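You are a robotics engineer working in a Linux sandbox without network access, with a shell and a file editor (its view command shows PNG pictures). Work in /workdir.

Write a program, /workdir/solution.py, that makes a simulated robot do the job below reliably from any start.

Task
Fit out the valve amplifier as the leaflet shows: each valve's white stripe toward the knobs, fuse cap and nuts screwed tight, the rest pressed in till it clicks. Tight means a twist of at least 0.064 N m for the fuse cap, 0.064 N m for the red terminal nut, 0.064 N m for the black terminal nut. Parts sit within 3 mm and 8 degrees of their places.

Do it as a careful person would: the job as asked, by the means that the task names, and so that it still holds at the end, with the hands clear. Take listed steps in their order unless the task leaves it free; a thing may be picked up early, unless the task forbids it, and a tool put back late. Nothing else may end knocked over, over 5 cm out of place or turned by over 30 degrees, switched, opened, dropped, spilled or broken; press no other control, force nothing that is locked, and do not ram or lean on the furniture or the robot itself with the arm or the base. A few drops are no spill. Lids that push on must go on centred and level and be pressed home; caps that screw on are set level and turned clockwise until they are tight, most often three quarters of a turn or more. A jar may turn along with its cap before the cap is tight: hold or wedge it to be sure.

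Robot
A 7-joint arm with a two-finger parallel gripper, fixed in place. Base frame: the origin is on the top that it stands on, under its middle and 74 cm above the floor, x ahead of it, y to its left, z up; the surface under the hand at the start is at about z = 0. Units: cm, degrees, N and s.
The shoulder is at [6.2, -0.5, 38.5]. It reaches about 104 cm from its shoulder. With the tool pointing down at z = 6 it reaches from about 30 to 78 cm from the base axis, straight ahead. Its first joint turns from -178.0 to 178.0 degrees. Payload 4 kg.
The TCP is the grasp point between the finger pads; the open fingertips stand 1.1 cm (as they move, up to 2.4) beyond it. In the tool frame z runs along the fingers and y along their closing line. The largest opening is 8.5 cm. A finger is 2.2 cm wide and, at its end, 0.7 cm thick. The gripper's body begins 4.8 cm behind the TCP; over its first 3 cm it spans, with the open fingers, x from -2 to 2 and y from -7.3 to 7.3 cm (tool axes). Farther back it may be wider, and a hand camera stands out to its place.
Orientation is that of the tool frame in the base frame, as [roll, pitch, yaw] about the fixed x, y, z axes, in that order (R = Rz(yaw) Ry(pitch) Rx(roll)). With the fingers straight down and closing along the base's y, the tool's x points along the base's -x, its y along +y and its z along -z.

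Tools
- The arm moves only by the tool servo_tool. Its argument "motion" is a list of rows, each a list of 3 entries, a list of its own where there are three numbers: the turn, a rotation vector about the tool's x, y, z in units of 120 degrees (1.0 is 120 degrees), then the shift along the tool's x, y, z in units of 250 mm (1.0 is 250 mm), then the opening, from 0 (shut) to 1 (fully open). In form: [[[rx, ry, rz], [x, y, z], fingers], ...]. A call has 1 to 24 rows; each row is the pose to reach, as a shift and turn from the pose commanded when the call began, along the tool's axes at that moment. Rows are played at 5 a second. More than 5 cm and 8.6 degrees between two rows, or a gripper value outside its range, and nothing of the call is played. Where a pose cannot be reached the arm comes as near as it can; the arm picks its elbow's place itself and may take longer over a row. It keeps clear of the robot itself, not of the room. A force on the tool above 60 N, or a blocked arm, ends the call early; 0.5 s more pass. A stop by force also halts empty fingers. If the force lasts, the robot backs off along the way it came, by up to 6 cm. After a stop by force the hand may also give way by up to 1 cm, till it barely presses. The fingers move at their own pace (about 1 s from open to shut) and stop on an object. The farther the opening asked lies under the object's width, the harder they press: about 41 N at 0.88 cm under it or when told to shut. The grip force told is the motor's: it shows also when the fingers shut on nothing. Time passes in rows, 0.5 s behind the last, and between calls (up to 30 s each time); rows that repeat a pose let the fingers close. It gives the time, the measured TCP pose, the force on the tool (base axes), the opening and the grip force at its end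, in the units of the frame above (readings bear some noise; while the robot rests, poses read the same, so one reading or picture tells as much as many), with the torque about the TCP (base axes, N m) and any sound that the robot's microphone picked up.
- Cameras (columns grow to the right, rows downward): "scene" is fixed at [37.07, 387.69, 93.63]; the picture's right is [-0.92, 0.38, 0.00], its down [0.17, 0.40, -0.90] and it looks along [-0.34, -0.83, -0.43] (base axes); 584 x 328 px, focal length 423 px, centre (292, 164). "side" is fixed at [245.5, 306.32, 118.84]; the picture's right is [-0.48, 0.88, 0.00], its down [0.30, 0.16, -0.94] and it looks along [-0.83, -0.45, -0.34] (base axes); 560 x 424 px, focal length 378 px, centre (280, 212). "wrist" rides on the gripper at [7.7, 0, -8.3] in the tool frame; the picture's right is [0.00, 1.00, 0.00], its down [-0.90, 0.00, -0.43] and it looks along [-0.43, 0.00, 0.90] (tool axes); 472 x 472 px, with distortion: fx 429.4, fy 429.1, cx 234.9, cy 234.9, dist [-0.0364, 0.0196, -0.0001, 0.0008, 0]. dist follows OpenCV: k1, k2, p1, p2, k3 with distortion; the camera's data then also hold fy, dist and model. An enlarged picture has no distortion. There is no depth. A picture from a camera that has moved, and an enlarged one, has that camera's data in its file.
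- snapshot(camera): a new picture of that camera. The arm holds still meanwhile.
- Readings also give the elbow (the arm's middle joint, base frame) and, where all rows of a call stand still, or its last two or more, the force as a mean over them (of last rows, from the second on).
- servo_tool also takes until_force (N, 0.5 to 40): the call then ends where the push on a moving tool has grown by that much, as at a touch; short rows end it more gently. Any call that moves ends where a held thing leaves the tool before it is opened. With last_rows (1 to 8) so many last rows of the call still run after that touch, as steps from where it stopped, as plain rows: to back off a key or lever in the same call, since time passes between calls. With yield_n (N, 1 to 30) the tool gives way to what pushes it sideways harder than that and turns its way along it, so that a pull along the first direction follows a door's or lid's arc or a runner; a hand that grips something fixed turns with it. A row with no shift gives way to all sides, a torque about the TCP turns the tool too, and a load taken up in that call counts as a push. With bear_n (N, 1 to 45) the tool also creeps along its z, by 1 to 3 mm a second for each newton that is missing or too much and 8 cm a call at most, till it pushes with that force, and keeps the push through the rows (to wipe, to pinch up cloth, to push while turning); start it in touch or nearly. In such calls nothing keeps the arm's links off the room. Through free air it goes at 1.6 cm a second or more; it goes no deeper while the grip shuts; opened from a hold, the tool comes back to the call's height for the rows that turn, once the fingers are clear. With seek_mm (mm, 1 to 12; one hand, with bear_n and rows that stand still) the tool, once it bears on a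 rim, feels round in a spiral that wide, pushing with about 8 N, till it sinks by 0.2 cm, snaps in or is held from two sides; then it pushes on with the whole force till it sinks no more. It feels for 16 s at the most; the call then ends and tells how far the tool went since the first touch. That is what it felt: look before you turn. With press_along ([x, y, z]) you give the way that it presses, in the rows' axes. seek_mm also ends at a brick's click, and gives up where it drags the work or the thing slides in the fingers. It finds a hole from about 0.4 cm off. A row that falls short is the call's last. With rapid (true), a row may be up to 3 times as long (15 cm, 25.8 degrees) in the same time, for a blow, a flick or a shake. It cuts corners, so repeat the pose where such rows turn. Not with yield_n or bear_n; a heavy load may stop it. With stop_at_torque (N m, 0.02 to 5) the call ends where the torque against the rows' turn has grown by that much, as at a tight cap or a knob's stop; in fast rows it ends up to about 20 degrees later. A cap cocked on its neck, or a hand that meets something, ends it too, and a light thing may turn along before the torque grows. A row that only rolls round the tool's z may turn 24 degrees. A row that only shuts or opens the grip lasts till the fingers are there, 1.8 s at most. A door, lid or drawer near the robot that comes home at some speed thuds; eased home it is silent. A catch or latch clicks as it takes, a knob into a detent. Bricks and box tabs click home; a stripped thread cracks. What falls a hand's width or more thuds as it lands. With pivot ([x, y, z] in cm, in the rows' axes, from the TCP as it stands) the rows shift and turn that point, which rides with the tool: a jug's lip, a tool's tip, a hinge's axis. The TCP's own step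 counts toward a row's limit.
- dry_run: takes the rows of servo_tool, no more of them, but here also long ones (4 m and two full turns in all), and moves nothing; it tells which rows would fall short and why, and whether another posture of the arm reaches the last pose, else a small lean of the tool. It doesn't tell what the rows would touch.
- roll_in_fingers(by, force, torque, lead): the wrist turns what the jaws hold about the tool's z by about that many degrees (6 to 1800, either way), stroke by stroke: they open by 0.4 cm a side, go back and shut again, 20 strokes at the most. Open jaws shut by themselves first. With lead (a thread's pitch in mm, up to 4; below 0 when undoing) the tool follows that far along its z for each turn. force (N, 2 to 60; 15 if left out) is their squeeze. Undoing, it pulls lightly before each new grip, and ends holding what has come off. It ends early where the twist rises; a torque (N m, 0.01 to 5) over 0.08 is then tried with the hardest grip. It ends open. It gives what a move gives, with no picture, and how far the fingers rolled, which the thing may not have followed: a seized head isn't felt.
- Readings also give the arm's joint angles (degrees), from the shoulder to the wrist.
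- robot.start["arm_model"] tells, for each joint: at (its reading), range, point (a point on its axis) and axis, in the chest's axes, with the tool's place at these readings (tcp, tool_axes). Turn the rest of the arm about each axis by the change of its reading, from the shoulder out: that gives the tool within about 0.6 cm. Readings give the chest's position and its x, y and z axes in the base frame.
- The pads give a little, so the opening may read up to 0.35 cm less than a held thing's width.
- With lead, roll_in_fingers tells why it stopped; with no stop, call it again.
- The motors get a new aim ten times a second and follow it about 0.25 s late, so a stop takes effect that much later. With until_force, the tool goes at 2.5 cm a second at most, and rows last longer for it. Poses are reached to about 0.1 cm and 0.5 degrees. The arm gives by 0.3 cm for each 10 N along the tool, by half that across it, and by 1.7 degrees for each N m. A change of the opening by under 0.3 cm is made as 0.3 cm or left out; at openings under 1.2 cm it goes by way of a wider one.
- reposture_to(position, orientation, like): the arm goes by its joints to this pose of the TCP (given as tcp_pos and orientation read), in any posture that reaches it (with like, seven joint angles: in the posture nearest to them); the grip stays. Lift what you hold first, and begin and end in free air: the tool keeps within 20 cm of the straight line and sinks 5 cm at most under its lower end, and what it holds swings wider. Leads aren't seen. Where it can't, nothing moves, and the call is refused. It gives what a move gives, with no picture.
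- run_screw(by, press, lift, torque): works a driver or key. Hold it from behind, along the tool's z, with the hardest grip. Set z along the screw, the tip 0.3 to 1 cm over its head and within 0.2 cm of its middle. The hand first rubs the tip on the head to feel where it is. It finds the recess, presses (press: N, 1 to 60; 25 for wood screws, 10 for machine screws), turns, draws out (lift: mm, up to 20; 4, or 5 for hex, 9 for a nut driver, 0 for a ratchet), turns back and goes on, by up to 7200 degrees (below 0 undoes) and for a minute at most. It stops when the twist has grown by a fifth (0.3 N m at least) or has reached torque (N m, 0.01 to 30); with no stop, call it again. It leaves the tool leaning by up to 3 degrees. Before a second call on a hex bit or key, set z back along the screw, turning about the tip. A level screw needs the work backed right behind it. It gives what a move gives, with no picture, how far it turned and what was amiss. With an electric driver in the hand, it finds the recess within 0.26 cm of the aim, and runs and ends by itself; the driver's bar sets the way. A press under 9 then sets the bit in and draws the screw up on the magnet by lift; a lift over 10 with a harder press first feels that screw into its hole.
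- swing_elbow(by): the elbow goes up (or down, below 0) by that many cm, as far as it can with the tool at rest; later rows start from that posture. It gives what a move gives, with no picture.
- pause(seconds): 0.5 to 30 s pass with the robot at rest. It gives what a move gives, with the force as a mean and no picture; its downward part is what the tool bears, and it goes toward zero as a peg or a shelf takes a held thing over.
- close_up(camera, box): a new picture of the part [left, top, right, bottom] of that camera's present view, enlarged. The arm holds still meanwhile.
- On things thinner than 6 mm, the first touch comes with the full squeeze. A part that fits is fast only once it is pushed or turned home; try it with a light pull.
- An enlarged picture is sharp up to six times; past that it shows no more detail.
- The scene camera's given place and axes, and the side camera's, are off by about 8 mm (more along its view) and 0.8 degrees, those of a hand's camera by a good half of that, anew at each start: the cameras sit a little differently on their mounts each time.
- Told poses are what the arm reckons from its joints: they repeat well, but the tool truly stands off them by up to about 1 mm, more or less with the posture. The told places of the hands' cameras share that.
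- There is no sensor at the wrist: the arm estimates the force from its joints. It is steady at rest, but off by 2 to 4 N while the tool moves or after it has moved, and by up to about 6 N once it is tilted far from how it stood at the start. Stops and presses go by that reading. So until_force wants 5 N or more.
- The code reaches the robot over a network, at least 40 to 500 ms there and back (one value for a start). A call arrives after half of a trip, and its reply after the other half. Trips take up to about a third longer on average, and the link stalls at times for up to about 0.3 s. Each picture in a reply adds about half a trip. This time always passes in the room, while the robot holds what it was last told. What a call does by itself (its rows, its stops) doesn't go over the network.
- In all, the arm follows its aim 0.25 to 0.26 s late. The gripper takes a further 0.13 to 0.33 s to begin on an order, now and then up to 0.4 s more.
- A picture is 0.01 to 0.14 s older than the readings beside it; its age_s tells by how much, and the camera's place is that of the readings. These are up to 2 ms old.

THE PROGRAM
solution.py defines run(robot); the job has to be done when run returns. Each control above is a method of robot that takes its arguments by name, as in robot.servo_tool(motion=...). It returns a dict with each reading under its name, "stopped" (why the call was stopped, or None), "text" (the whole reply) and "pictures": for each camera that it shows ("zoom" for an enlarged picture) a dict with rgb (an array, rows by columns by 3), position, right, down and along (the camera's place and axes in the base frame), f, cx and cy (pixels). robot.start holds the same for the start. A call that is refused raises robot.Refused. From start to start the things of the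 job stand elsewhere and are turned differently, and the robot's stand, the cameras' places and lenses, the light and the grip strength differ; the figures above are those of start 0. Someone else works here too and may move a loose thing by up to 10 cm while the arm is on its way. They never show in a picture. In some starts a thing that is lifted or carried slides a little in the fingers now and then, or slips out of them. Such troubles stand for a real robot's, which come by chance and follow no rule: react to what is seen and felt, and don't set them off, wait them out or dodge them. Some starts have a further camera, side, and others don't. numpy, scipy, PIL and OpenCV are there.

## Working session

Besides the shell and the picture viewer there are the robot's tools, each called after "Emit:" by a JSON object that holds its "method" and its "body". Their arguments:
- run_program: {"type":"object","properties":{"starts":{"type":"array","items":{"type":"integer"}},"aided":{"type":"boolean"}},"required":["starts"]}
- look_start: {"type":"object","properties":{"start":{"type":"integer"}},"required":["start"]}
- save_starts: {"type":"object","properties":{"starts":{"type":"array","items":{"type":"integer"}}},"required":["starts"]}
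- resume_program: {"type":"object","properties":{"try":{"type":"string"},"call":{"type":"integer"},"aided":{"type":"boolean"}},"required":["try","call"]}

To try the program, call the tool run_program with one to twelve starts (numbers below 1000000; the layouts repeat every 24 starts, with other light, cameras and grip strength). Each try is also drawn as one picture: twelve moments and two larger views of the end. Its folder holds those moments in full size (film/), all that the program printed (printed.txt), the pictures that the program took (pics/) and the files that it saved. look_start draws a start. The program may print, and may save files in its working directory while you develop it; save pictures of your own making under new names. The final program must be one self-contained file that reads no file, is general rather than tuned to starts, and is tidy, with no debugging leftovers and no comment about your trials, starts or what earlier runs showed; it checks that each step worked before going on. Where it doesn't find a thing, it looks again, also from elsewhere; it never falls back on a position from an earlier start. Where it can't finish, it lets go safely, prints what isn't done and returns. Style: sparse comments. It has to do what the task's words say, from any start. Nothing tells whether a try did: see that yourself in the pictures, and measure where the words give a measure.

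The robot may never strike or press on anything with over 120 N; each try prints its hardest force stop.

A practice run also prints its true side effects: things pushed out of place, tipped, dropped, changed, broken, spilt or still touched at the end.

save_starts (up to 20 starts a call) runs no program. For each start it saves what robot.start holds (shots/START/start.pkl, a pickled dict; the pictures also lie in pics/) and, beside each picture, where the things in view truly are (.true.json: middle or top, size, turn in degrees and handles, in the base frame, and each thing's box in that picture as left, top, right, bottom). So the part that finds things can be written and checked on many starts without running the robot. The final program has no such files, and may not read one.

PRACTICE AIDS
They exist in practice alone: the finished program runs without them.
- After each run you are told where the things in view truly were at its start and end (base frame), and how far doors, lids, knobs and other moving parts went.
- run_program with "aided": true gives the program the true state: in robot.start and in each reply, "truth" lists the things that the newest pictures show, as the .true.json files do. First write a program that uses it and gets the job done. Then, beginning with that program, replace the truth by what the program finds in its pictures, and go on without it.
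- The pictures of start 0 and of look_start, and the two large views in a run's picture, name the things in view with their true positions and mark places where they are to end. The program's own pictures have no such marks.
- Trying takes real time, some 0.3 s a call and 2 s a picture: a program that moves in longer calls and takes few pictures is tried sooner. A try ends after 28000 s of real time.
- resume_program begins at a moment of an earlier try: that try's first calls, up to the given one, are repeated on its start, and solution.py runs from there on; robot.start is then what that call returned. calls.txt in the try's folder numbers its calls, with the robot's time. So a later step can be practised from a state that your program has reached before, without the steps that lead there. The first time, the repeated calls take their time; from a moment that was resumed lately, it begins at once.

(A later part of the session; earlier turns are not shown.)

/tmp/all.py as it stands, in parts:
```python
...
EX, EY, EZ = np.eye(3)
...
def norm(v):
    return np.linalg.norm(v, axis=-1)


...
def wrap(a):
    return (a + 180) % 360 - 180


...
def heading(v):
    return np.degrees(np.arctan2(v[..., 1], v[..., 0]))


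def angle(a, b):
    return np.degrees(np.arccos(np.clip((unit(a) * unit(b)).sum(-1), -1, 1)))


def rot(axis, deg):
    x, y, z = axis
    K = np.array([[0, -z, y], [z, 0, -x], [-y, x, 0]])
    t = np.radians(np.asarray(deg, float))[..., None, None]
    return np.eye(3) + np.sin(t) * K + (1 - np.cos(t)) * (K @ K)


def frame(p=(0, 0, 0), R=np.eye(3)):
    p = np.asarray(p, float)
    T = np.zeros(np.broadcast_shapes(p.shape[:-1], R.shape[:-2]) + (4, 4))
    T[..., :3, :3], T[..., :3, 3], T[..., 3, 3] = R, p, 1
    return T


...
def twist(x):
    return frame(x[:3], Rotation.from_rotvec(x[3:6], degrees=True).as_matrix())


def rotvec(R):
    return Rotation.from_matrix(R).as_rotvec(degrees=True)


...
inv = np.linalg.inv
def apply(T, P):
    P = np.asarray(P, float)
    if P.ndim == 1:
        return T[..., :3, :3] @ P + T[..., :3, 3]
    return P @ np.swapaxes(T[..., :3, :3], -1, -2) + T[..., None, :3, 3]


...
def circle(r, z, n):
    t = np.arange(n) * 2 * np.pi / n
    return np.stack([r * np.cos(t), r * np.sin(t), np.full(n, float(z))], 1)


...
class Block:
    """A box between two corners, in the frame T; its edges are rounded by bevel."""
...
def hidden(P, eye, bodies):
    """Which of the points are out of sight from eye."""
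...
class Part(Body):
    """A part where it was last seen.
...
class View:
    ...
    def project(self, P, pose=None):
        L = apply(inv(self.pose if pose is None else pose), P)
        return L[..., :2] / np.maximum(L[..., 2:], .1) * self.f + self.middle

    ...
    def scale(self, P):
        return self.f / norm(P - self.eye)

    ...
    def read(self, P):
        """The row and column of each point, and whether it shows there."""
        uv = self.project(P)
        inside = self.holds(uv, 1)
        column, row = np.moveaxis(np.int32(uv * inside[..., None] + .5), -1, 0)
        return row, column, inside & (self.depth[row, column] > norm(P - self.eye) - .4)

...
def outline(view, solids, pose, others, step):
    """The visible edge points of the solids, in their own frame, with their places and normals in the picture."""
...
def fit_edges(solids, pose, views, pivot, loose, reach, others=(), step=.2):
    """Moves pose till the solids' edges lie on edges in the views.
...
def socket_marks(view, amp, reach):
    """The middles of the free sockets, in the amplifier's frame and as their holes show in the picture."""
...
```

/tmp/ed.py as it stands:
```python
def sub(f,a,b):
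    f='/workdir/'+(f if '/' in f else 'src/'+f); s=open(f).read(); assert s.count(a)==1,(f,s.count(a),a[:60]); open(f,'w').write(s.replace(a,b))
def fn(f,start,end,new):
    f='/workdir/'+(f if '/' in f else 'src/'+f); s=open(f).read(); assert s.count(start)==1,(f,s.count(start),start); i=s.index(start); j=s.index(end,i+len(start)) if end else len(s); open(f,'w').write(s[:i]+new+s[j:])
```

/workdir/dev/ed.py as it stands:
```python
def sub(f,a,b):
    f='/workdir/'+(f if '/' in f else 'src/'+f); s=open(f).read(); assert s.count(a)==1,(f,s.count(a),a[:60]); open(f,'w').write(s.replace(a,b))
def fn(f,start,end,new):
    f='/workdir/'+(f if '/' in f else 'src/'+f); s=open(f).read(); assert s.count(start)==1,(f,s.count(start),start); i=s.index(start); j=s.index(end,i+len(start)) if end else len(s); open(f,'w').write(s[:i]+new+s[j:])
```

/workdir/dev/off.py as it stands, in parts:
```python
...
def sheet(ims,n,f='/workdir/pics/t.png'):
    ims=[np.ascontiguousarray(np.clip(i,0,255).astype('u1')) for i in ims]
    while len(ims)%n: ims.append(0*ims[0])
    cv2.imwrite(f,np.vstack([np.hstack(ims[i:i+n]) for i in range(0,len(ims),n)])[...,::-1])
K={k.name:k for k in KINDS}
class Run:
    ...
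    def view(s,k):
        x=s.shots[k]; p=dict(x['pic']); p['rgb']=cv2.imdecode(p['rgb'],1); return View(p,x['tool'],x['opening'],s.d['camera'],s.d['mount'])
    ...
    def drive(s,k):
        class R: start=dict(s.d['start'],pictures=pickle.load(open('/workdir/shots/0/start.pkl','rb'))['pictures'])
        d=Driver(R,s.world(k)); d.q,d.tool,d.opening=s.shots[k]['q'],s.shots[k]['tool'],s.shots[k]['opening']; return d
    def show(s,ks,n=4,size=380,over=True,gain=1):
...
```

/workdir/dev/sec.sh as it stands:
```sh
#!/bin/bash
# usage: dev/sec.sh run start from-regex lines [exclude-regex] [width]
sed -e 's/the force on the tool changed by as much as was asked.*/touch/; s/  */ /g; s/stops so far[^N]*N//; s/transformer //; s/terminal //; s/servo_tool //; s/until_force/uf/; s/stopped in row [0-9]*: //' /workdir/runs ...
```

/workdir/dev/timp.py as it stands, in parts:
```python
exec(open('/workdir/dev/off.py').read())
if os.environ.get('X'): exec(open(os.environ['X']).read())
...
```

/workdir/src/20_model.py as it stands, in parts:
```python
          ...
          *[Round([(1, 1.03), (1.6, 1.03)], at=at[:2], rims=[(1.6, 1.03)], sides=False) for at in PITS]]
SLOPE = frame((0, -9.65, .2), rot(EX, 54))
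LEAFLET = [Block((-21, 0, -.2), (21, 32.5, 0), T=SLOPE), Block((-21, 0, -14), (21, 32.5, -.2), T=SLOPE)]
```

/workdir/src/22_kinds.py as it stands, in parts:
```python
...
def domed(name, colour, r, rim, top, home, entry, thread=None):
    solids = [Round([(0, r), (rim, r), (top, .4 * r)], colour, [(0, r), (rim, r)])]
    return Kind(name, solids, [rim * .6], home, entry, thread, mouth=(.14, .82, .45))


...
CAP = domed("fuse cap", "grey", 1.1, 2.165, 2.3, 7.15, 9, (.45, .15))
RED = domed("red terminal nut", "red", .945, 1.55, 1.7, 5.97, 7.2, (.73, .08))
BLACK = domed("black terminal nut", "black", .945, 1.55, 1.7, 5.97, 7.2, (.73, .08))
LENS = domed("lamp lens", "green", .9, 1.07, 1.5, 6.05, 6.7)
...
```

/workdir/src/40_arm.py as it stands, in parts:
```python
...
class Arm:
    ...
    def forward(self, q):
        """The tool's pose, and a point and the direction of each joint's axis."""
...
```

```bash
cd /workdir && export OMP_NUM_THREADS=1 OPENBLAS_NUM_THREADS=1 && cat > /tmp/a.py <<'E'
exec(open('/workdir/dev/off.py').read())
R=Run('032_start41'); ims=[]
ks=[k for k in range(0,40) if any('leaflet' in t['name'] for t in R.shots[k]['truth'] or [])]
print(ks)
Lf=R.d['amp']@frame((0,27.35,0))
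for k in [k for k in ks if k>7][:8]:
    v=R.view(k); im=np.ascontiguousarray(np.float32(v.rgb))
    for T,c in((Lf,(0,255,0)),(R.d['leaflet'],(255,0,0))):
        for p in outline(v,LEAFLET[:1],T,[],1.5)[1]: cv2.circle(im,tuple(np.int32(p)),1,c,-1)
    cv2.putText(im,str(k),(4,16),0,.55,(0,255,0),2); ims.append(cv2.resize(im,(400,400)))
sheet(ims,4)
E
python3 /tmp/a.py
```

```text
[1, 2, 3, 4, 5, 6, 7, 8, 9, 12, 19, 20, 24, 26, 27, 28, 29, 30, 31, 32, 33, 34, 35, 36, 37, 38, 39]
```

View /workdir/pics/t.png

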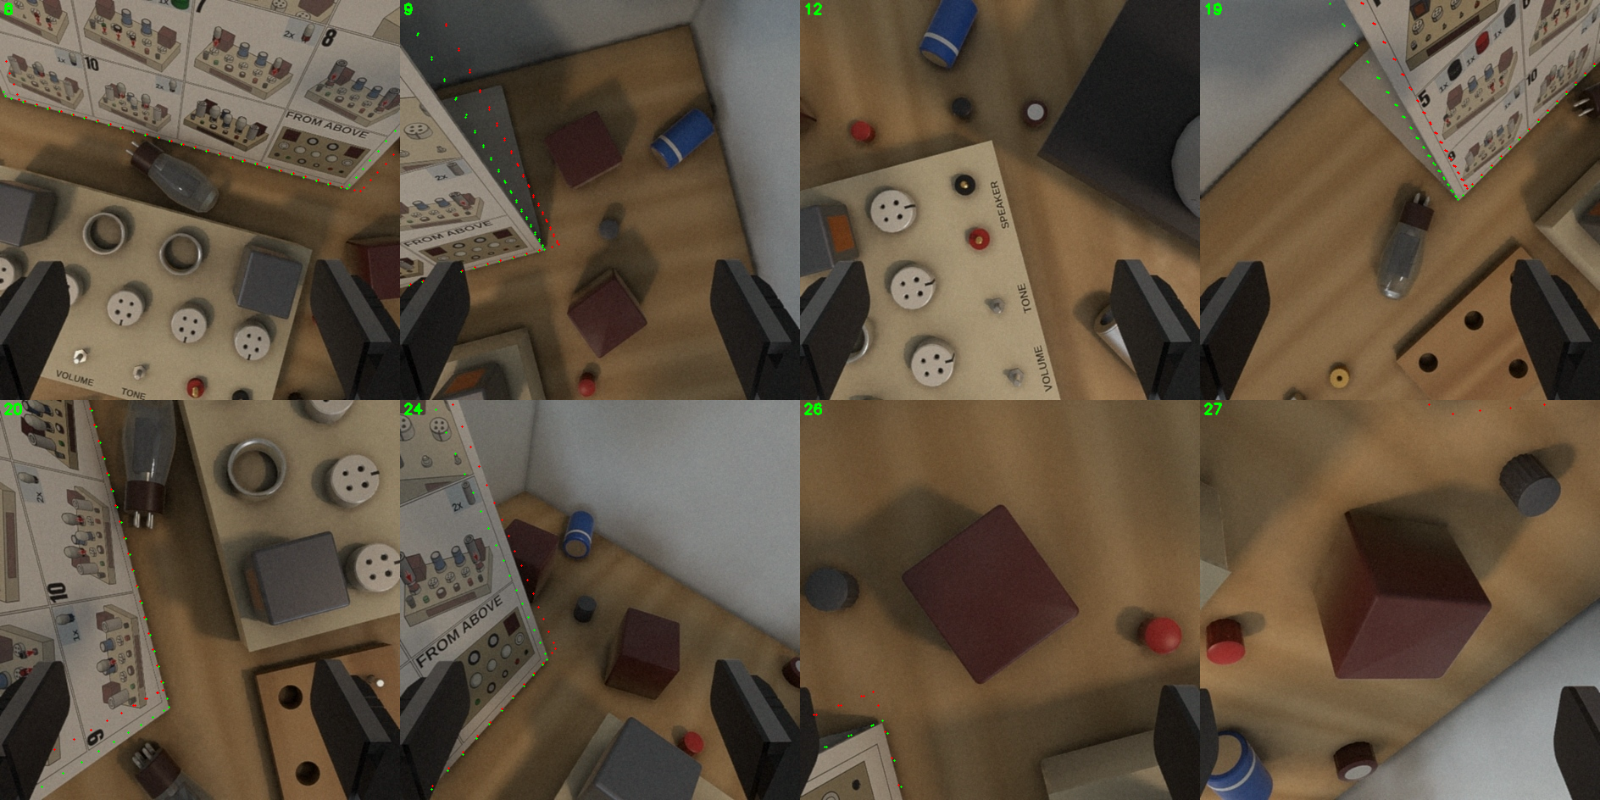

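```bash
cd /workdir && export OMP_NUM_THREADS=1 OPENBLAS_NUM_THREADS=1 && cat > /tmp/a.py <<'E'
exec(open('/workdir/dev/off.py').read())
for r in ['032_start41','032_start32','032_start36','032_start40']:
    R=Run(r); views=[R.view(k) for k in range(0,26)]
    A=R.d['amp']; res=[]
    for sl in (58,62,66,70):
        L=26.3/np.sin(np.radians(sl))
        sol=[Block((-21,0,-.1),(21,L,0))]
        pose=A@frame((0,17.7,.2),rot(EX,sl))
        p,sh=fit_edges(sol,pose,views,pose,[.05,.3,.3,3,.01,.01],.8,step=.7)
        T=inv(A)@p; res.append((round(sh,2),T[:3,3].round(2).tolist(),round(heading(T[1:3,1]),1)))
    print(r,*res,sep='\n  ')
E
python3 /tmp/a.py
```

```text
032_start41
  (np.float64(0.86), [-0.02, 17.68, 0.54], np.float64(59.8))
  (np.float64(0.86), [-0.02, 17.68, 0.54], np.float64(59.8))
  (np.float64(0.67), [-0.03, 17.7, 0.5], np.float64(65.1))
  (np.float64(0.66), [-0.03, 17.69, 0.51], np.float64(67.9))
032_start32
  (np.float64(0.77), [0.02, 17.71, 0.48], np.float64(60.0))
  (np.float64(0.77), [0.03, 17.71, 0.47], np.float64(60.1))
  (np.float64(0.62), [-0.07, 17.71, 0.47], np.float64(61.7))
  (np.float64(0.52), [-0.05, 17.73, 0.41], np.float64(68.7))
032_start36
  (np.float64(0.73), [-0.02, 17.68, 0.49], np.float64(59.5))
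  (np.float64(0.73), [-0.01, 17.68, 0.49], np.float64(59.5))
  (np.float64(0.54), [0.0, 17.7, 0.45], np.float64(65.1))
  (np.float64(0.55), [-0.07, 17.68, 0.47], np.float64(68.7))
032_start40
  (np.float64(0.86), [-0.02, 17.64, 0.55], np.float64(59.4))
  (np.float64(0.86), [-0.02, 17.65, 0.55], np.float64(59.4))
  (np.float64(0.64), [-0.02, 17.67, 0.49], np.float64(65.4))
  (np.float64(0.64), [-0.02, 17.66, 0.49], np.float64(69.5))
```

```bash
cd /workdir && export OMP_NUM_THREADS=1 OPENBLAS_NUM_THREADS=1 && cat > /tmp/e.py <<'E'
exec(open('/workdir/dev/ed.py').read())
sub('20_model.py','''SLOPE = frame((0, -9.65, .2), rot(EX, 54))
LEAFLET = [Block((-21, 0, -.2), (21, 32.5, 0), T=SLOPE), Block((-21, 0, -14), (21, 32.5, -.2), T=SLOPE)]''','''SLOPE = frame((0, -9.67, .5), rot(EX, 60))
LEAFLET = [Block((-21, 0, -.2), (21, 30, 0), T=SLOPE), Block((-21, 0, -16), (21, 30, -.2), T=SLOPE)]''')
sub('22_kinds.py','''1.7, 5.97, 7.2, (.73, .08))
BLACK = domed("black terminal nut", "black", .945, 1.55, 1.7, 5.97, 7.2, (.73, .08))''','''1.7, 6.22, 7.2, (.48, .08))
BLACK = domed("black terminal nut", "black", .945, 1.55, 1.7, 6.22, 7.2, (.48, .08))''')
E
python3 /tmp/e.py
cat dev/tdet.py; cat > /tmp/a.py <<'E'
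exec(open('/workdir/dev/off.py').read())
for r in sorted(glob.glob('/workdir/runs/0[23]*/data.pkl')):
    r=r.split('/')[-2]
    if r[:3] not in ('023','028','030','032'): continue
    R=Run(r)
    if len(R.shots)<30 or R.shots[0]['call']>20: continue
    views=[R.view(k) for k in [0,1,2]+list(range(8,26))]; A=R.d['amp']; pose=A@frame((0,27.35,0))
    tries = [fit_edges(LEAFLET[:1], pose @ frame((x, y, 0)), views, pose, [1.5, 1.5, .01, .01, .01, 3], .8, step=.7) for x in (0, -2, 2) for y in (0, -1.5)]
    T,sh=max(tries,key=lambda t:t[1])
    t=[t for s in R.shots[:26] for t in s['truth'] or [] if 'leaflet' in t['name']]
    if t: t=t[-1]; print(r,'%.2f'%sh,(T[:2,3]-t['centre'][:2]).round(1),wrap(heading(T[:3,0])-t['yaw']).round(1),apply(inv(A),t['centre'])[:2].round(1))
E
python3 /tmp/a.py
```

```text
exec(open('/workdir/dev/off.py').read())
TP=pickle.load(open('/workdir/dev/truepose.pkl','rb'))
if os.environ.get('OLD'):
    for k in SHADES: SHADES[k]=SHADES[k][:1]
for r in sys.argv[1:]:
    R=Run(r); n=int(r.split('start')[1])%24; w=R.world(0); w.parts=[]; w.holder=None
    N=next(i for i,s in enumerate(R.shots) if s['parts']); V=[R.view(k) for k in [0,1,2,*range(8,N)]]
    rate(w,V); find_holder(w,V); rescan(w,V,np.zeros(3),200); parts=[p for p in w.parts if p.kind is not FUSE]; o=[]; lo=[]
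    for a,T in TP[n]:
        t=Part(K[a],T)
        if a=='fuse': continue
        c=[p for p in parts if p.kind is t.kind and norm(p.middle-t.middle)<1.2 and abs(min(p.tilt,180-p.tilt)-min(t.tilt,180-t.tilt))<15]
        if c: parts.remove(c[0]); lo.append((round(float(c[0].score),2),a[:9]))
        else: o.append(('MISS',a,t.middle.round().tolist()))
    print(r[4:],sorted(lo)[:1],o,[(p.kind.name,apply(inv(w.amp.pose),p.middle).round().tolist(),round(p.tilt),round(float(p.score),2)) for p in parts],flush=True)
023_start0 0.60 [0.1 0.1] 0.1 [ 0.1 27.3]
023_start1 0.87 [-0.1 -0.1] -0.1 [-0.1 27.4]
023_start2 0.56 [ 0.1 -0. ] 0.3 [ 0.2 27.3]
023_start4 0.70 [-0.  -0.1] -0.1 [-0.1 27.4]
023_start6 0.71 [-0.2 -0. ] -0.2 [-0.1 27.5]
023_start7 0.55 [0. 0.] -0.1 [ 0.1 27.5]
028_start24 0.83 [0.1 0. ] -0.0 [ 0.1 27.4]
028_start29 0.57 [ 0.1 -0. ] 0.4 [ 0.2 27.3]
028_start31 0.80 [-0.  0.] -0.0 [ 0.  27.4]
028_start33 0.72 [-0.1  0. ] -0.1 [ 0.1 27.4]
028_start35 0.73 [0.  0.1] -0.0 [ 0.  27.4]
028_start37 0.56 [0.  0.1] -0.0 [ 0.1 27.4]
028_start38 0.77 [0.1 0. ] -0.0 [ 0.  27.3]
030_start48 0.85 [ 0.1 -0.1] -0.1 [-0.  27.3]
030_start49 0.82 [-0.  0.] -0.0 [ 0.  27.4]
030_start51 0.84 [ 0.  -0.1] -0.1 [-0.1 27.3]
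030_start53 0.76 [0. 0.] -0.0 [ 0.1 27.4]
030_start54 0.88 [-0.   0.1] -0.1 [ 0.  27.4]
030_start56 0.61 [-0.1  0. ] 0.1 [-0.  27.5]
032_start32 0.84 [-0.  0.] -0.1 [ 0.1 27.4]
032_start36 0.75 [-0.  0.] -0.0 [-0.  27.4]
032_start39 0.44 [-0.7 -1.2] -1.2 [ 0.4 25.5]
032_start40 0.87 [-0.  0.] -0.1 [-0.  27.4]
032_start41 0.86 [-0.  0.] -0.1 [-0.  27.4]
032_start42 0.86 [-0.   0.1] 0.0 [ 0.  27.4]
032_start43 0.76 [ 0. -0.] 0.1 [ 1.8 26.1]
032_start72 0.83 [ 0.1 -0. ] 0.0 [ 0.1 27.3]
```

```bash
cd /workdir && export OMP_NUM_THREADS=1 OPENBLAS_NUM_THREADS=1 && dev/sec.sh 032 39 KNOWN 40 'press |turned |stripe|amp shift|felt|took|touch|HP' 170 | cut -c1-400; cat > /tmp/a.py <<'E'
exec(open('/workdir/dev/off.py').read())
R=Run('032_start39'); ims=[]
print(R.d['mount'],R.d['amp'][:3,3],heading(R.d['amp'][:3,0]))
for s in R.shots[:3]:
    print([(t['name'],t['centre'],t['yaw'],t['tilt']) for t in s['truth'] if 'chassis' in t['name'] or 'leaflet' in t['name']])
t=[t for s in R.shots[:26] for t in s['truth'] or [] if 'leaflet' in t['name']][-1]
Lf=frame(np.multiply(t['centre'],[1,1,0]),rot(EZ,t['yaw']))
for k in [8,9,10,19,20,24,25,21]:
    v=R.view(k); im=np.ascontiguousarray(np.float32(v.rgb))
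    for T,c in((Lf,(0,255,0)),):
        for p in outline(v,LEAFLET[:1],T,[],1.5)[1]: cv2.circle(im,tuple(np.int32(p)),1,c,-1)
    cv2.putText(im,str(k),(4,16),0,.55,(0,255,0),2); ims.append(cv2.resize(im,(400,400)))
sheet(ims,4)
E
python3 /tmp/a.py
```

```text
[c57 p26] KNOWN [ 0.16 0.24 0.8 0.14 0.18 -0.14] [('fuse', [51.0, 2.0, 2.0], 0, 1.0), ('cover', [21.0, -37.0, 3.0], 0, 0.88), ('valve shield', [31.0, 16.0, 2.0], 90, 0.93
[c57 p26] STEP cover (-12.5, 6.2)
[c62 p28] refit cover 0.5 share 0.42 err [-0.07 0.3 -0.48] tilt 0.0 0 yaw 64.1 -26.0
[c62 p28] refit cover 0.5 share 0.6 err [ 0.01 0.16 -0.16] tilt 0.0 0 yaw 152.9 -26.0
[c62 p28] refit cover 0.15 share 0.56 err [ 0.13 0.27 -0.05] tilt 0.0 0 yaw 153.0 -26.0
[c62 p28] EXAMINE cover [ 20.62 -37.02 2.9 ] score 0.97 err [ 0.13 0.27 -0.05] tilt 0.0 0 yaw 153.0 -26.0 False
[c62 p28] plan 4.6 goal [45.02 -7.58 5.6 ] 0 hold [-0. -0. 4.87] lean 0/0 open 2.2 2.2
[c66 p29] refit cover 0.2 share 0.79 err [-0.04 0. -0.02] tilt 0.0 0 yaw 153.8 -26.0
[c78 p31] inhand [ 0.01 -0.22 -0.03] 0.4 0.39 380 err [-0.01 0.04 -0.02] tilt 0.5 0 yaw -135.3 45.0
[c81 p32] (no in-grip press)
[c96 p32] {} [44.96, -7.52, 13.8] F [-7.1, 1.2, 25.5] w 0.0 heard: snap
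[c99 p33] FITTED cover True dz 0.0 err [0.02 0.02 0. ] tilt 0.0 0 yaw -135.3 45.0
[c99 p33] STEP cover (12.5, 6.2)
[c104 p35] refit cover 0.5 share 0.61 err [ 0.04 0.08 -0.22] tilt 0.0 0 yaw 43.5 -136.0
[c104 p35] refit cover 0.15 share 0.59 err [ 0.07 0.02 -0.05] tilt 0.0 0 yaw 44.1 -136.0
[c104 p35] refit cover 0.5 share 0.31 err [ 0.26 0.08 -0.01] tilt 0.0 0 yaw 132.7 -136.0
[c104 p35] refit cover 0.15 share 0.37 err [ 0.29 0.05 -0.01] tilt 0.0 0 yaw 132.7 -136.0
[c104 p35] EXAMINE cover [ 10.83 -44.96 2.9 ] score 0.89 err [ 0.07 0.02 -0.05] tilt 0.0 0 yaw 44.1 -136.0 False
[c104 p35] plan 5.9 goal [ 27.25 -25.17 5.6 ] 0 hold [-0.33 0. 4.72] lean 19/19 open 2.2 2.2
[c108 p36] refit cover 0.2 share 0.82 err [ 0.09 0.2 -0.07] tilt 0.0 0 yaw 43.3 -136.0
[c120 p38] inhand [-0.01 -0.15 0. ] 0.53 0.53 343 err [ 0.08 0.16 -0.07] tilt 0.1 0 yaw 44.4 -135.0
[c129 p39] {} [27.65, -24.85, 10.29] F [-1.3, 2.6, 21.5] w 6.01 heard: snap
[c133 p40] FITTED cover True dz 0.0 err [-0.15 0.03 0. ] tilt 0.0 0 yaw -135.3 -135.0
[c133 p40] STEP capacitor (-4, 6.2)
[c138 p42] refit capacitor 0.5 share 0.53 err [ 0.09 0.09 -0.42] tilt 88.2 90 yaw -173.2 -4.0
[c138 p42] EXAMINE capacitor [ 23.83 -47.22 1.76] score 0.8 err [ 0.09 0.09 -0.42] tilt 88.2 90 yaw -173.2 -4.0 False
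[c138 p42] plan 10.7 goal [37.64 30.43 0. ] 0 hold [1.76 0. 4.64] lean 23/70 open 2.2 2.2
[c144 p43] refit capacitor 0.2 share 0.59 err [ 0.1 -0.02 -0.33] tilt 88.2 90 yaw -171.9 -4.0
[c161 p45] inhand [0. 0.08 0.01] 0.64 0.63 337 err [-0.08 0.14 0.06] tilt 0.4 2 yaw 120.0 -84.0
[c167 p45] STEP capacitor (-4, 6.2)
[c172 p47] refit capacitor 0.5 share 0.78 err [-0.41 0.28 0.02] tilt 1.6 0 yaw 119.9 -85.0
[c172 p47] refit capacitor 0.15 share 0.68 err [-0.34 0.25 0.01] tilt 0.0 0 yaw 119.9 -85.0
[c172 p47] EXAMINE capacitor [37.69 30.47 3.21] score 0.88 err [-0.34 0.25 0.01] tilt 0.0 0 yaw 119.9 -85.0 False
[c172 p47] plan 0.7 goal [ 38.98 -13.56 5.6 ] 0 hold [-0. 0. 4.82] lean 0/0 open 2.2 2.2
[c176 p48] refit capacitor 0.2 share 0.92 err [-0.35 0.07 -0.07] tilt 0.0 0 yaw 119.9 -85.0
[c188 p50] inhand [0. 0. 0.] 0.72 0.72 383 err [-0.15 0.2 -0.12] tilt 0.4 0 yaw 44.8 -160.0
[c197 p51] {} [38.97, -13.42, 10.36] F [-3.5, 1.0, 19.9] w 3.49 heard: snap
[c201 p52] FITTED capacitor True dz 0.0 err [-0.02 0.04 0.01] tilt 0.0 0 yaw -135.3 -161.0
[c201 p52] STEP capacitor (4, 6.2)
[c208 p54] refit capacitor 0.5 share 0.62 err [-0.05 0.14 -0.39] tilt 89.4 90 yaw -73.8 -69.0
[ 0.16  0.24  0.8   0.14  0.18 -0.14] [ 31.77 -11.97   0.  ] -135.29000196045746
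[]
[('amplifier chassis', [31.8, -12.0, 5.3], -135.0, 0), ('leaflet', [49.4, -30.4, 13.3], -133.0, 0)]
[('amplifier chassis', [31.8, -12.0, 5.3], -135.0, 0)]
```

View /workdir/pics/t.png

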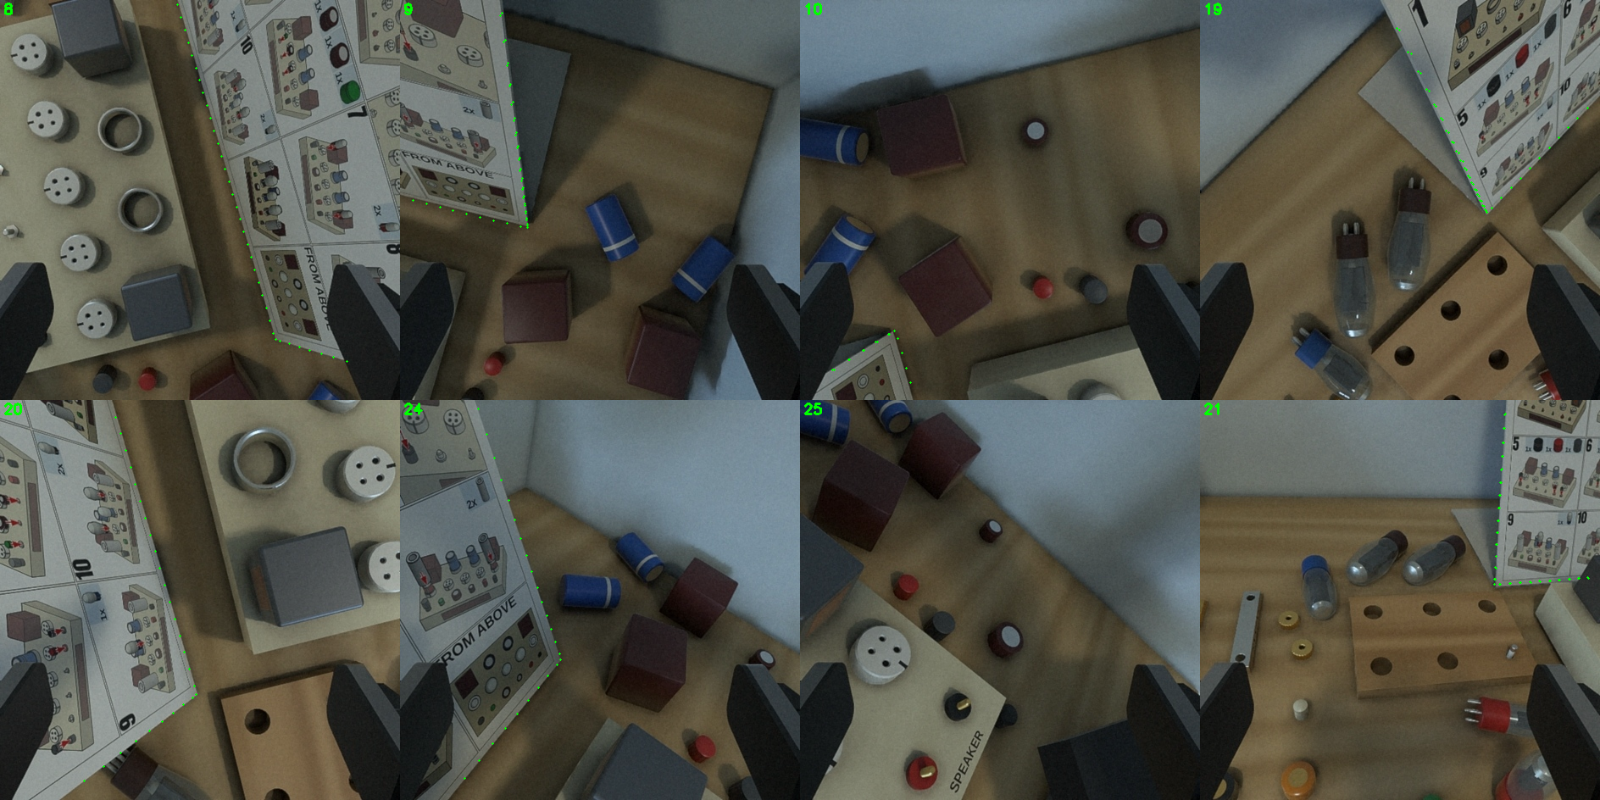

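```bash
cd /workdir && export OMP_NUM_THREADS=1 OPENBLAS_NUM_THREADS=1 && cat > /tmp/a.py <<'E'
exec(open('/workdir/dev/off.py').read())
for r in ['032_start39','032_start41']:
    R=Run(r); A=R.d['amp']
    for k in range(8):
        v=R.view(k); m=socket_marks(v,A,.6)
        print(r,k,apply(inv(A),v.eye).round(),round(angle(v.pose[:3,2],-EZ)),round(heading((inv(A)@v.pose)[:3,0])),[((uv-v.project(apply(A,P)))/v.scale(apply(A,P))).round(2).tolist() for P,uv in m])
R=Run('032_start39'); R.show(range(8),over=False)
E
python3 /tmp/a.py; for s in 32 36 39 40 41 42 43 72; do echo $s $(grep EXAMINE runs/032_start$s/log.txt | sed -n 's/.*err \[\([^]]*\)\].*/\1/p' | awk '{e=sqrt($1*$1+$2*$2+$3*$3); printf "%.2f ", e}'); done
```

```text
032_start39 0 [-12. -10.  60.] 0 -74 [[0.02, 0.07], [0.03, 0.03], [-0.01, 0.07], [-0.04, 0.01], [-0.03, 0.05]]
032_start39 1 [ 0.  0. 36.] 0 -164 [[-0.01, 0.03], [-0.01, 0.03], [-0.03, 0.01], [-0.01, 0.01], [-0.01, -0.01]]
032_start39 2 [-16.  -5.  30.] 30 -76 [[0.04, -0.06], [0.01, -0.06], [0.01, -0.05], [0.03, -0.03], [0.01, -0.03]]
032_start39 3 [ 2.  7. 27.] 20 -164 [[0.04, 0.06], [0.03, 0.04], [0.01, 0.05]]
032_start39 4 [ 3. -1. 26.] 8 -75 [[-0.03, 0.03], [-0.03, 0.01], [-0.02, 0.01]]
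032_start39 5 [-2. -0. 24.] 5 -164 [[-0.02, 0.01], [-0.04, 0.01]]
032_start39 6 [-12.  -6.  25.] 25 -45 [[0.08, -0.02], [0.05, -0.01], [0.06, 0.0], [0.05, 0.01], [0.05, 0.01]]
032_start39 7 [-15.  -0.  23.] 25 130 [[0.0, -0.14], [-0.03, -0.13], [-0.03, -0.14], [-0.04, -0.18]]
032_start41 0 [-12. -10.  62.] 0 165 [[0.05, -0.03], [-0.01, -0.06], [0.03, -0.04], [0.01, -0.02]]
032_start41 1 [ 1. -0. 38.] 0 75 [[0.05, -0.01], [0.03, -0.01], [0.02, -0.01], [0.02, -0.01], [0.02, -0.02]]
032_start41 2 [-12. -11.  32.] 30 163 [[0.0, 0.01], [-0.01, 0.01], [-0.01, 0.01], [-0.01, 0.02], [-0.01, 0.02]]
032_start41 3 [ 3.  7. 28.] 20 77 [[-0.06, 0.01], [-0.04, 0.01], [-0.02, 0.01]]
032_start41 4 [ 3. -0. 27.] 8 165 [[-0.01, 0.01], [-0.01, 0.01], [-0.01, 0.01]]
032_start41 5 [-2. -1. 26.] 5 -105 [[-0.01, -0.02], [-0.01, 0.01]]
032_start41 6 [-8. -9. 27.] 25 166 [[-0.01, -0.0], [0.01, 0.01], [0.01, 0.01]]
032_start41 7 [-14.   4.  25.] 25 73 [[0.01, 0.01], [0.01, -0.01], [-0.01, 0.01], [-0.0, 0.03]]
32 0.08 0.06 0.19 0.07 0.13 0.22 0.08 0.11 0.04 0.12 0.09 0.09 0.09 0.11 0.08 0.09 0.13 0.19 0.12 0.06 0.11 0.04 0.11 0.20 0.13 0.12 0.14 0.12
36 0.02 0.06 0.11 0.12 0.07 0.10 0.02 0.04 0.07 0.10 0.06 0.08 0.02 0.08 0.03 0.08 0.04 0.03 0.12 0.04 0.06 0.11 0.06 0.43 0.42 0.01 0.03 0.09 0.08 0.09 0.08 0.04
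39 0.30 0.09 0.44 0.42 0.42 0.44 0.40 0.44 0.40 0.41 0.43 0.43 0.41 0.41 0.29 0.40
40 0.01 0.07 0.12 0.11 0.11 0.08 0.06 0.07 0.06 0.07 0.07 0.04 0.06 0.06 0.10 0.04 0.10 0.05 0.04 0.03
41 0.07 0.03 0.12 0.07 0.07 0.04 0.05 0.07 0.04 0.03 0.03 0.08 0.07 0.07 0.07 0.14 0.09 0.05 0.04 0.05 0.08 0.06 0.10 0.12 0.16 0.10
42 0.04 0.02 0.05 0.11 0.08 0.06 0.06 0.03 0.04 0.05 0.04 0.07 0.09 0.09 0.05 0.07 0.04 0.05 0.05 0.04 0.06 0.07 0.06 0.09 0.08 0.10 0.10 0.07 0.10 0.08 0.10
43 0.07 0.06 0.14 0.18 0.08 0.11 0.03 0.07 0.07 0.07 0.05 0.06 0.03 0.05 0.10 0.06 0.22 0.06 0.11
72 0.04 0.07 0.06 0.10 0.14 0.09 0.12 0.03 0.02 0.07 0.09 0.04 0.07 0.01 0.07 0.04 0.09 0.04 0.09 0.04 0.08 0.06 0.07
```

View /workdir/pics/t.png

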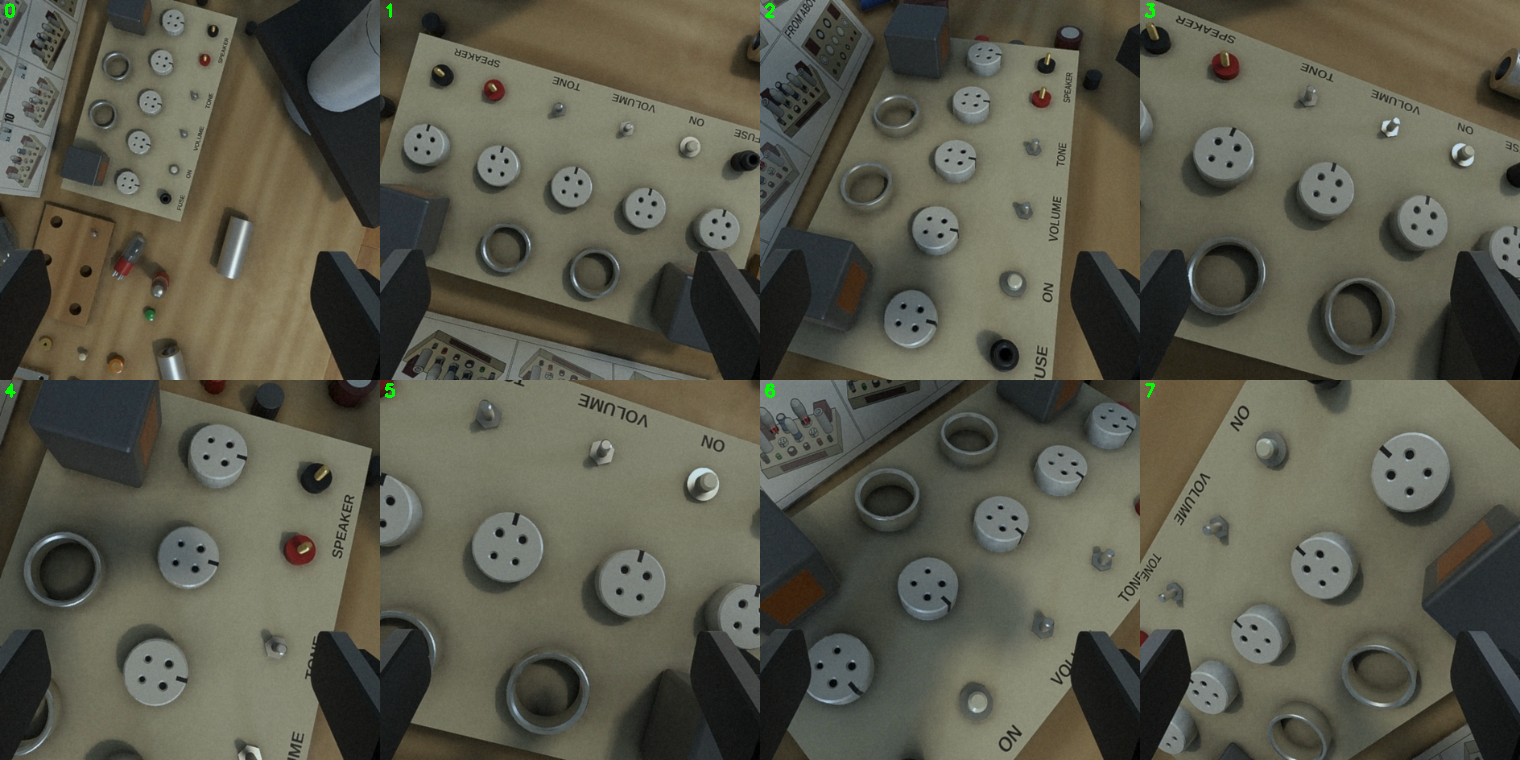

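```bash
cd /workdir && export OMP_NUM_THREADS=1 OPENBLAS_NUM_THREADS=1 && cat > /tmp/a.py <<'E'
exec(open('/workdir/dev/off.py').read())
for r in ['032_start39','032_start41','032_start32']:
    R=Run(r); E=[]
    for k,s in enumerate(R.shots):
        p=s['pic']; T=frame(p['position'],Rotation.from_matrix(np.array([p['right'],p['down'],p['along']]).T).as_matrix()); D=inv(s['tool']@R.d['camera'])@T
        E.append(np.r_[D[:3,3],rotvec(D[:3,:3])])
    E=np.array(E); print(r,'max',np.abs(E).max(0),'rms',E.std(0),'first8',np.abs(E[:8]).max(0), R.shots[0]['pic']['f'],[k for k in R.shots[0]['pic']])
for r in sorted(glob.glob('/workdir/runs/0[23]*/data.pkl')):
    r=r.split('/')[-2]
    if r[:3] not in ('023','028','030','032'): continue
    R=Run(r)
    if len(R.shots)<30 or R.shots[0]['call']>20: continue
    A=R.d['amp']; views=[R.view(k) for k in range(8)]
    res=[np.mean([(uv-v.project(apply(A,P)))/v.scale(apply(A,P)) for P,uv in m],0) for v in views if (m:=socket_marks(v,A,.6))]
    errs=[float(norm(np.array(l.split('err [')[1].split(']')[0].split(),float))) for l in open(R.dir+'/log.txt') if 'EXAMINE' in l and 'err [' in l]
    print(r,R.d['mount'],'yaw %.2f'%heading(A[:3,0]),'res %.3f %.3f'%(np.sqrt(np.mean(np.square(res))),norm(np.array(res)).max()),'err %.2f'%np.median(errs))
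E
python3 /tmp/a.py
```

```text
032_start39 max [0.09 0.12 0.06 0.18 0.2  0.4 ] rms [0.03 0.04 0.02 0.07 0.06 0.06] first8 [0.05 0.07 0.04 0.11 0.14 0.06] 422.2 ['position', 'right', 'down', 'along', 'f', 'cx', 'cy', 'age_s', 'rgb']
032_start41 max [0.11 0.15 0.06 0.52 0.12 0.12] rms [0.03 0.03 0.02 0.06 0.05 0.04] first8 [0.07 0.04 0.04 0.19 0.11 0.07] 422.2 ['position', 'right', 'down', 'along', 'f', 'cx', 'cy', 'age_s', 'rgb']
032_start32 max [0.15 0.14 0.1  0.18 0.23 0.24] rms [0.04 0.05 0.03 0.04 0.04 0.04] first8 [0.05 0.04 0.02 0.08 0.12 0.09] 422.2 ['position', 'right', 'down', 'along', 'f', 'cx', 'cy', 'age_s', 'rgb']
023_start0 [-0.36 -0.18  0.21  0.37 -0.38 -0.04] yaw -134.96 res 0.091 0.191 err 0.11
023_start1 [-0.52 -0.3  -0.21  0.12  0.33  0.53] yaw -90.06 res 0.055 0.116 err 0.20
023_start2 [-0.32 -0.2   0.11  0.63 -0.11  0.02] yaw -134.73 res 0.040 0.087 err 0.23
023_start4 [ 0.15 -0.24  0.08 -0.01  0.28 -0.22] yaw -90.15 res 0.034 0.098 err 0.12
023_start6 [-0.36  0.31 -0.57 -0.33  0.22  0.17] yaw -135.17 res 0.040 0.093 err 0.19
023_start7 [ 0.13  0.14 -0.38  0.28  0.46  0.1 ] yaw -134.88 res 0.043 0.095 err 0.11
028_start24 [ 0.55 -0.02  0.67 -0.15 -0.02 -0.13] yaw -134.92 res 0.053 0.121 err 0.09
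028_start29 [ 0.04  0.19  0.2   0.31 -0.2   0.07] yaw -89.98 res 0.071 0.181 err 0.10
028_start31 [ 0.06  0.02  0.09 -0.31 -0.04  0.48] yaw -135.02 res 0.065 0.144 err 0.14
028_start33 [-0.22 -0.07  1.2   0.1  -0.01 -0.14] yaw -134.82 res 0.079 0.174 err 0.10
028_start35 [ 0.08 -0.61  1.06  0.17 -0.01 -0.06] yaw -90.03 res 0.049 0.107 err 0.10
028_start37 [ 0.02  0.14 -0.37 -0.29 -0.   -0.34] yaw -89.78 res 0.046 0.095 err 0.17
028_start38 [ 0.24  0.01  0.34  0.22 -0.43  0.33] yaw -134.93 res 0.047 0.115 err 0.07
030_start48 [ 0.09  0.23 -0.63  0.09  0.43 -0.23] yaw -135.06 res 0.018 0.035 err 0.06
030_start49 [-0.2   0.44  0.36  0.12 -0.44  0.33] yaw -89.90 res 0.020 0.050 err 0.06
030_start51 [ 0.29  0.55 -0.39 -0.25 -0.03  0.26] yaw -135.10 res 0.025 0.054 err 0.05
030_start53 [ 0.07  0.17  0.61 -0.23  0.41 -0.78] yaw -89.86 res 0.021 0.054 err 0.06
030_start54 [ 0.02 -0.02 -0.45  0.11 -0.19  0.02] yaw -135.00 res 0.020 0.052 err 0.06
030_start56 [ 0.32  0.23 -0.3   0.34  0.2   0.2 ] yaw -90.02 res 0.025 0.047 err 0.10
032_start32 [ 0.13  0.23 -0.96 -0.81 -0.15 -0.22] yaw -89.88 res 0.027 0.068 err 0.11
032_start36 [ 0.01 -0.62 -0.27 -0.22  0.42  0.4 ] yaw -134.99 res 0.032 0.083 err 0.07
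032_start39 [ 0.16  0.24  0.8   0.14  0.18 -0.14] yaw -135.29 res 0.048 0.149 err 0.41
032_start40 [-0.13 -0.38 -0.43 -0.17  0.2   0.21] yaw -135.14 res 0.020 0.047 err 0.07
032_start41 [ 0.26  0.09 -0.67 -0.09  0.28  0.36] yaw -135.07 res 0.018 0.042 err 0.07
032_start42 [ 0.08  0.23 -0.34  0.28  0.12 -0.11] yaw -89.97 res 0.017 0.038 err 0.06
032_start43 [-0.05  0.11  0.59 -0.25  0.01  0.22] yaw -135.07 res 0.017 0.033 err 0.07
032_start72 [ 0.23  0.14 -0.92 -0.22 -0.57 -0.13] yaw -134.87 res 0.018 0.050 err 0.07
032_start75 [-0.11 -0.29 -0.03 -0.33  0.17  0.07] yaw -135.15 res 0.014 0.034 err 0.06
```

```bash
cd /workdir && export OMP_NUM_THREADS=1 OPENBLAS_NUM_THREADS=1 && cat > /tmp/a.py <<'E'
exec(open('/workdir/dev/off.py').read())
R=Run('032_start39'); A=R.d['amp']; arm=R.drive(0).arm
shots=[]
for k in range(len(R.shots)):
    v=R.view(k)
    if v.scale(A[:3,3])<40 and not R.shots[k]['held'] and (m:=socket_marks(v,A,.7)):
        shots.append((k,v,*map(np.array,zip(*m))))
        print(k,len(m),apply(inv(A),v.eye).round(),R.shots[k]['q'].round(),np.mean([(uv-v.project(apply(A,P)))/v.scale(apply(A,P)) for P,uv in m],0))
def fit(joint,foc,use):
    def res(x,S):
        out=[]
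        for k,v,P,uv in S:
            q=R.shots[k]['q'][None]; T=arm.forward(q+x[10:17])[0][0]@inv(arm.forward(q)[0][0])@v.told@twist(x[:6])
            W=apply(A@twist([*x[6:9],0,0,x[9]]),P)
            out.append((((v.project(W,T)-v.middle)*(1+x[17]/100)+v.middle-uv)/v.scale(W[0])).ravel())
        return out
    f=lambda x:np.hstack([x[:6]/1,x[6:10]/2,x[8]/.04,x[10:17]/joint,x[17]/foc,*[r/.02 for r in res(x,[s for s in shots if use(s[0])])]])
    x=least_squares(f,np.r_[R.d['mount'],np.zeros(12)]).x
    print(x[:6],x[6:10],x[10:17],x[17:],np.array([np.sqrt(np.mean(r**2)) for r in res(x,shots)]))
for j,f in((.001,.001),(.001,2),(.2,.001)):
    fit(j,f,lambda k:k<8); fit(j,f,lambda k:1)
E
python3 /tmp/a.py
```

```text
0 5 [-12. -10.  60.] [  62.   12.   45.   83.    9.  106. -134.] [-0.01  0.05]
1 5 [ 0.  0. 36.] [   6.   38.   51.  102.  -22.   80. -155.] [-0.01  0.01]
2 5 [-16.  -5.  30.] [  39.   54.   21.   94.   16.   80. -153.] [ 0.02 -0.05]
3 3 [ 2.  7. 27.] [ -24.   55.   18.   84.  -16.   86. -156.] [0.02 0.05]
4 3 [ 3. -1. 26.] [   4.   37.    0.  129.   40.   43. -159.] [-0.03  0.02]
5 2 [-2. -0. 24.] [ -12.   44.   22.  107.  -22.   58. -161.] [-0.03  0.01]
6 5 [-12.  -6.  25.] [  52.   52.   20.  119.   31.   48. -152.] [ 0.06 -0.  ]
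7 4 [-15.  -0.  23.] [ -3.  39.  19. 110. -18.  53. 118.] [-0.03 -0.15]
8 5 [ 4. 12. 41.] [-32.  18.  38. 114. -41.  64. 122.] [ 0.03 -0.27]
12 2 [12. -9. 35.] [   5.   20.   40.  128.    3.   58. -145.] [-0.07  0.02]
13 1 [ -8. -18.  37.] [  66.   20.   37.  121.    1.   65. -149.] [ 0.02 -0.12]
16 1 [-27.  -2.  37.] [  46.   36.   25.   90.    9.   67. -117.] [0.01 0.09]
20 1 [-12.  13.  31.] [   7.   49.   21.   75.    0.   77. -139.] [-0.01  0.05]
25 1 [ 2.  0. 28.] [  11.   51.   -1.  123.   40.   68. -138.] [-0.1  -0.02]
[ 0.12  0.3   0.82  0.27  0.28 -0.38] [-0.    0.01 -0.01  0.27] [-0. -0.  0. -0.  0.  0. -0.] [0.] [0.03 0.02 0.04 0.05 0.03 0.05 0.03 0.06 0.17 0.01 0.03 0.05 0.05 0.05]
[ 0.12  0.31  0.79  0.2   0.29 -0.51] [-0.05  0.03 -0.01  0.31] [-0.  0.  0. -0.  0.  0.  0.] [-0.] [0.05 0.04 0.04 0.05 0.04 0.07 0.06 0.04 0.07 0.01 0.02 0.03 0.06 0.08]
[ 0.12  0.31  0.79  0.28  0.28 -0.38] [-0.    0.01 -0.01  0.27] [-0. -0.  0. -0.  0.  0. -0.] [0.11] [0.03 0.02 0.04 0.05 0.03 0.05 0.03 0.06 0.17 0.01 0.04 0.05 0.05 0.05]
[ 0.11  0.28  0.92  0.14  0.32 -0.51] [-0.05  0.03 -0.    0.31] [-0.  0.  0. -0.  0.  0.  0.] [-0.53] [0.05 0.03 0.04 0.05 0.03 0.07 0.06 0.05 0.06 0.01 0.02 0.02 0.06 0.07]
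[ 0.29  0.26  0.83 -0.04  0.1  -0.27] [0.07 0.09 0.07 0.11] [-0.    0.06  0.15 -0.16  0.17  0.26  0.02] [-0.] [0.02 0.02 0.02 0.02 0.01 0.01 0.01 0.01 0.05 0.03 0.03 0.03 0.01 0.04]
[ 0.27  0.27  0.87  0.05  0.12 -0.27] [0.06 0.11 0.03 0.09] [-0.    0.04  0.16 -0.16  0.14  0.21  0.02] [0.] [0.02 0.02 0.02 0.02 0.01 0.02 0.01 0.01 0.01 0.02 0.02 0.02 0.01 0.02]
```

```bash
cd /workdir && export OMP_NUM_THREADS=1 OPENBLAS_NUM_THREADS=1 && cat > /tmp/a.py <<'E'
exec(open('/workdir/dev/off.py').read())
tot=[]
for r in '030_start48 030_start51 032_start32 032_start36 032_start39 032_start40 032_start41 032_start42 032_start43 032_start72'.split():
    R=Run(r); A=R.d['amp']; arm=R.drive(0).arm
    shots=[]
    for k in range(min(len(R.shots),130)):
        v=R.view(k); s=R.shots[k]
        if v.f<500 and (m:=socket_marks(v,A,.5)):
            if s['held']:
                b=Part(K[s['held'][0]],s['tool']@s['held'][1]); m=[x for x in m if not hidden(apply(A,x[0]+circle(1.2,0,6)),v.eye,[b]).any()]
            if m: shots.append((k,v,*map(np.array,zip(*m))))
    def res(x,S):
        q=np.array([R.shots[s[0]]['q'] for s in S]); C=arm.forward(q+x[10:17])[0]@inv(arm.forward(q)[0]); M=twist(x[:6]); B=A@twist([*x[6:9],0,0,x[9]]); out=[]
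        for c,(k,v,P,uv) in zip(C,S):
            W=apply(B,P); out.append(((v.project(W,c@v.told@M)-uv)/v.scale(W[0])))
        return out
    def fit(joint,n,sag):
        S=[s for s in shots if s[0]<n]
        def f(x):
            rs=res(x,S)
            return np.hstack([x[:6]/[.4,.4,.7,.5,.5,.5],x[6:10]/2,x[8]/.04,x[10:17]/joint,*[np.r_[(r-r.mean(0)).ravel()/.015,r.mean(0)/sag] for r in rs]])
        x=least_squares(f,np.r_[R.d['mount'],np.zeros(11)],loss='soft_l1',f_scale=2).x
        T=[s for s in shots if s[0]>=26] or shots[-3:]
        return x,np.mean([norm(r.mean(0)) for r in res(x,T)])
    o=[fit(j,n,sg) for j,n,sg in((.001,8,.04),(.001,26,.04),(.12,8,.02),(.06,26,.02),(.12,26,.02),(.12,26,.01))]
    print(r,len(shots),sum(s[0]>=26 for s in shots),np.array([100*e for x,e in o]).round(1),o[4][0][10:],'yaw %.2f'%(heading(A[:3,0])+o[4][0][9]),flush=True); tot.append([100*e for x,e in o])
print(np.mean(tot,0))
E
python3 /tmp/a.py
```

```text
030_start48 24 10 [16.6 17.1 18.2 17.4 17.4 17.6] [-0.    0.02  0.05  0.01 -0.02 -0.01  0.02] yaw -135.08
030_start51 22 8 [ 5.2  5.  11.8  4.7  4.9  6. ] [-0.    0.03 -0.05 -0.03 -0.02  0.   -0.01] yaw -134.92
032_start32 18 5 [5.9 4.9 4.2 3.  3.  3. ] [-0.   -0.04 -0.06 -0.06  0.03  0.05 -0.01] yaw -89.99
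032_start36 21 7 [5.1 4.6 6.8 4.7 5.8 6.1] [-0.   -0.02 -0.03 -0.09  0.01  0.1  -0.01] yaw -134.92
032_start39 15 1 [28.6 24.  11.4  8.7  9.5  9.6] [-0.    0.04  0.13 -0.15  0.14  0.2   0.02] yaw -135.16
032_start40 21 7 [6.5 5.6 6.6 5.7 6.  6.4] [-0.   -0.02  0.05  0.01 -0.03 -0.01  0.  ] yaw -135.12
032_start41 23 9 [3.3 3.2 3.8 4.1 4.5 5. ] [-0.   -0.07 -0.05  0.06  0.03 -0.02 -0.01] yaw -135.02
032_start42 20 7 [ 5.5  4.1 13.   4.7  4.8  4.9] [-0.    0.    0.    0.03  0.01 -0.05  0.01] yaw -89.89
032_start43 21 7 [4.6 4.  3.6 4.1 4.8 4.2] [-0.    0.01 -0.11  0.01  0.01  0.01 -0.01] yaw -134.97
032_start72 27 13 [4.6 4.  6.  4.6 4.8 5.3] [ 0.    0.13 -0.03 -0.02  0.   -0.03 -0.02] yaw -134.98
[8.58 7.67 8.55 6.17 6.55 6.8 ]
```

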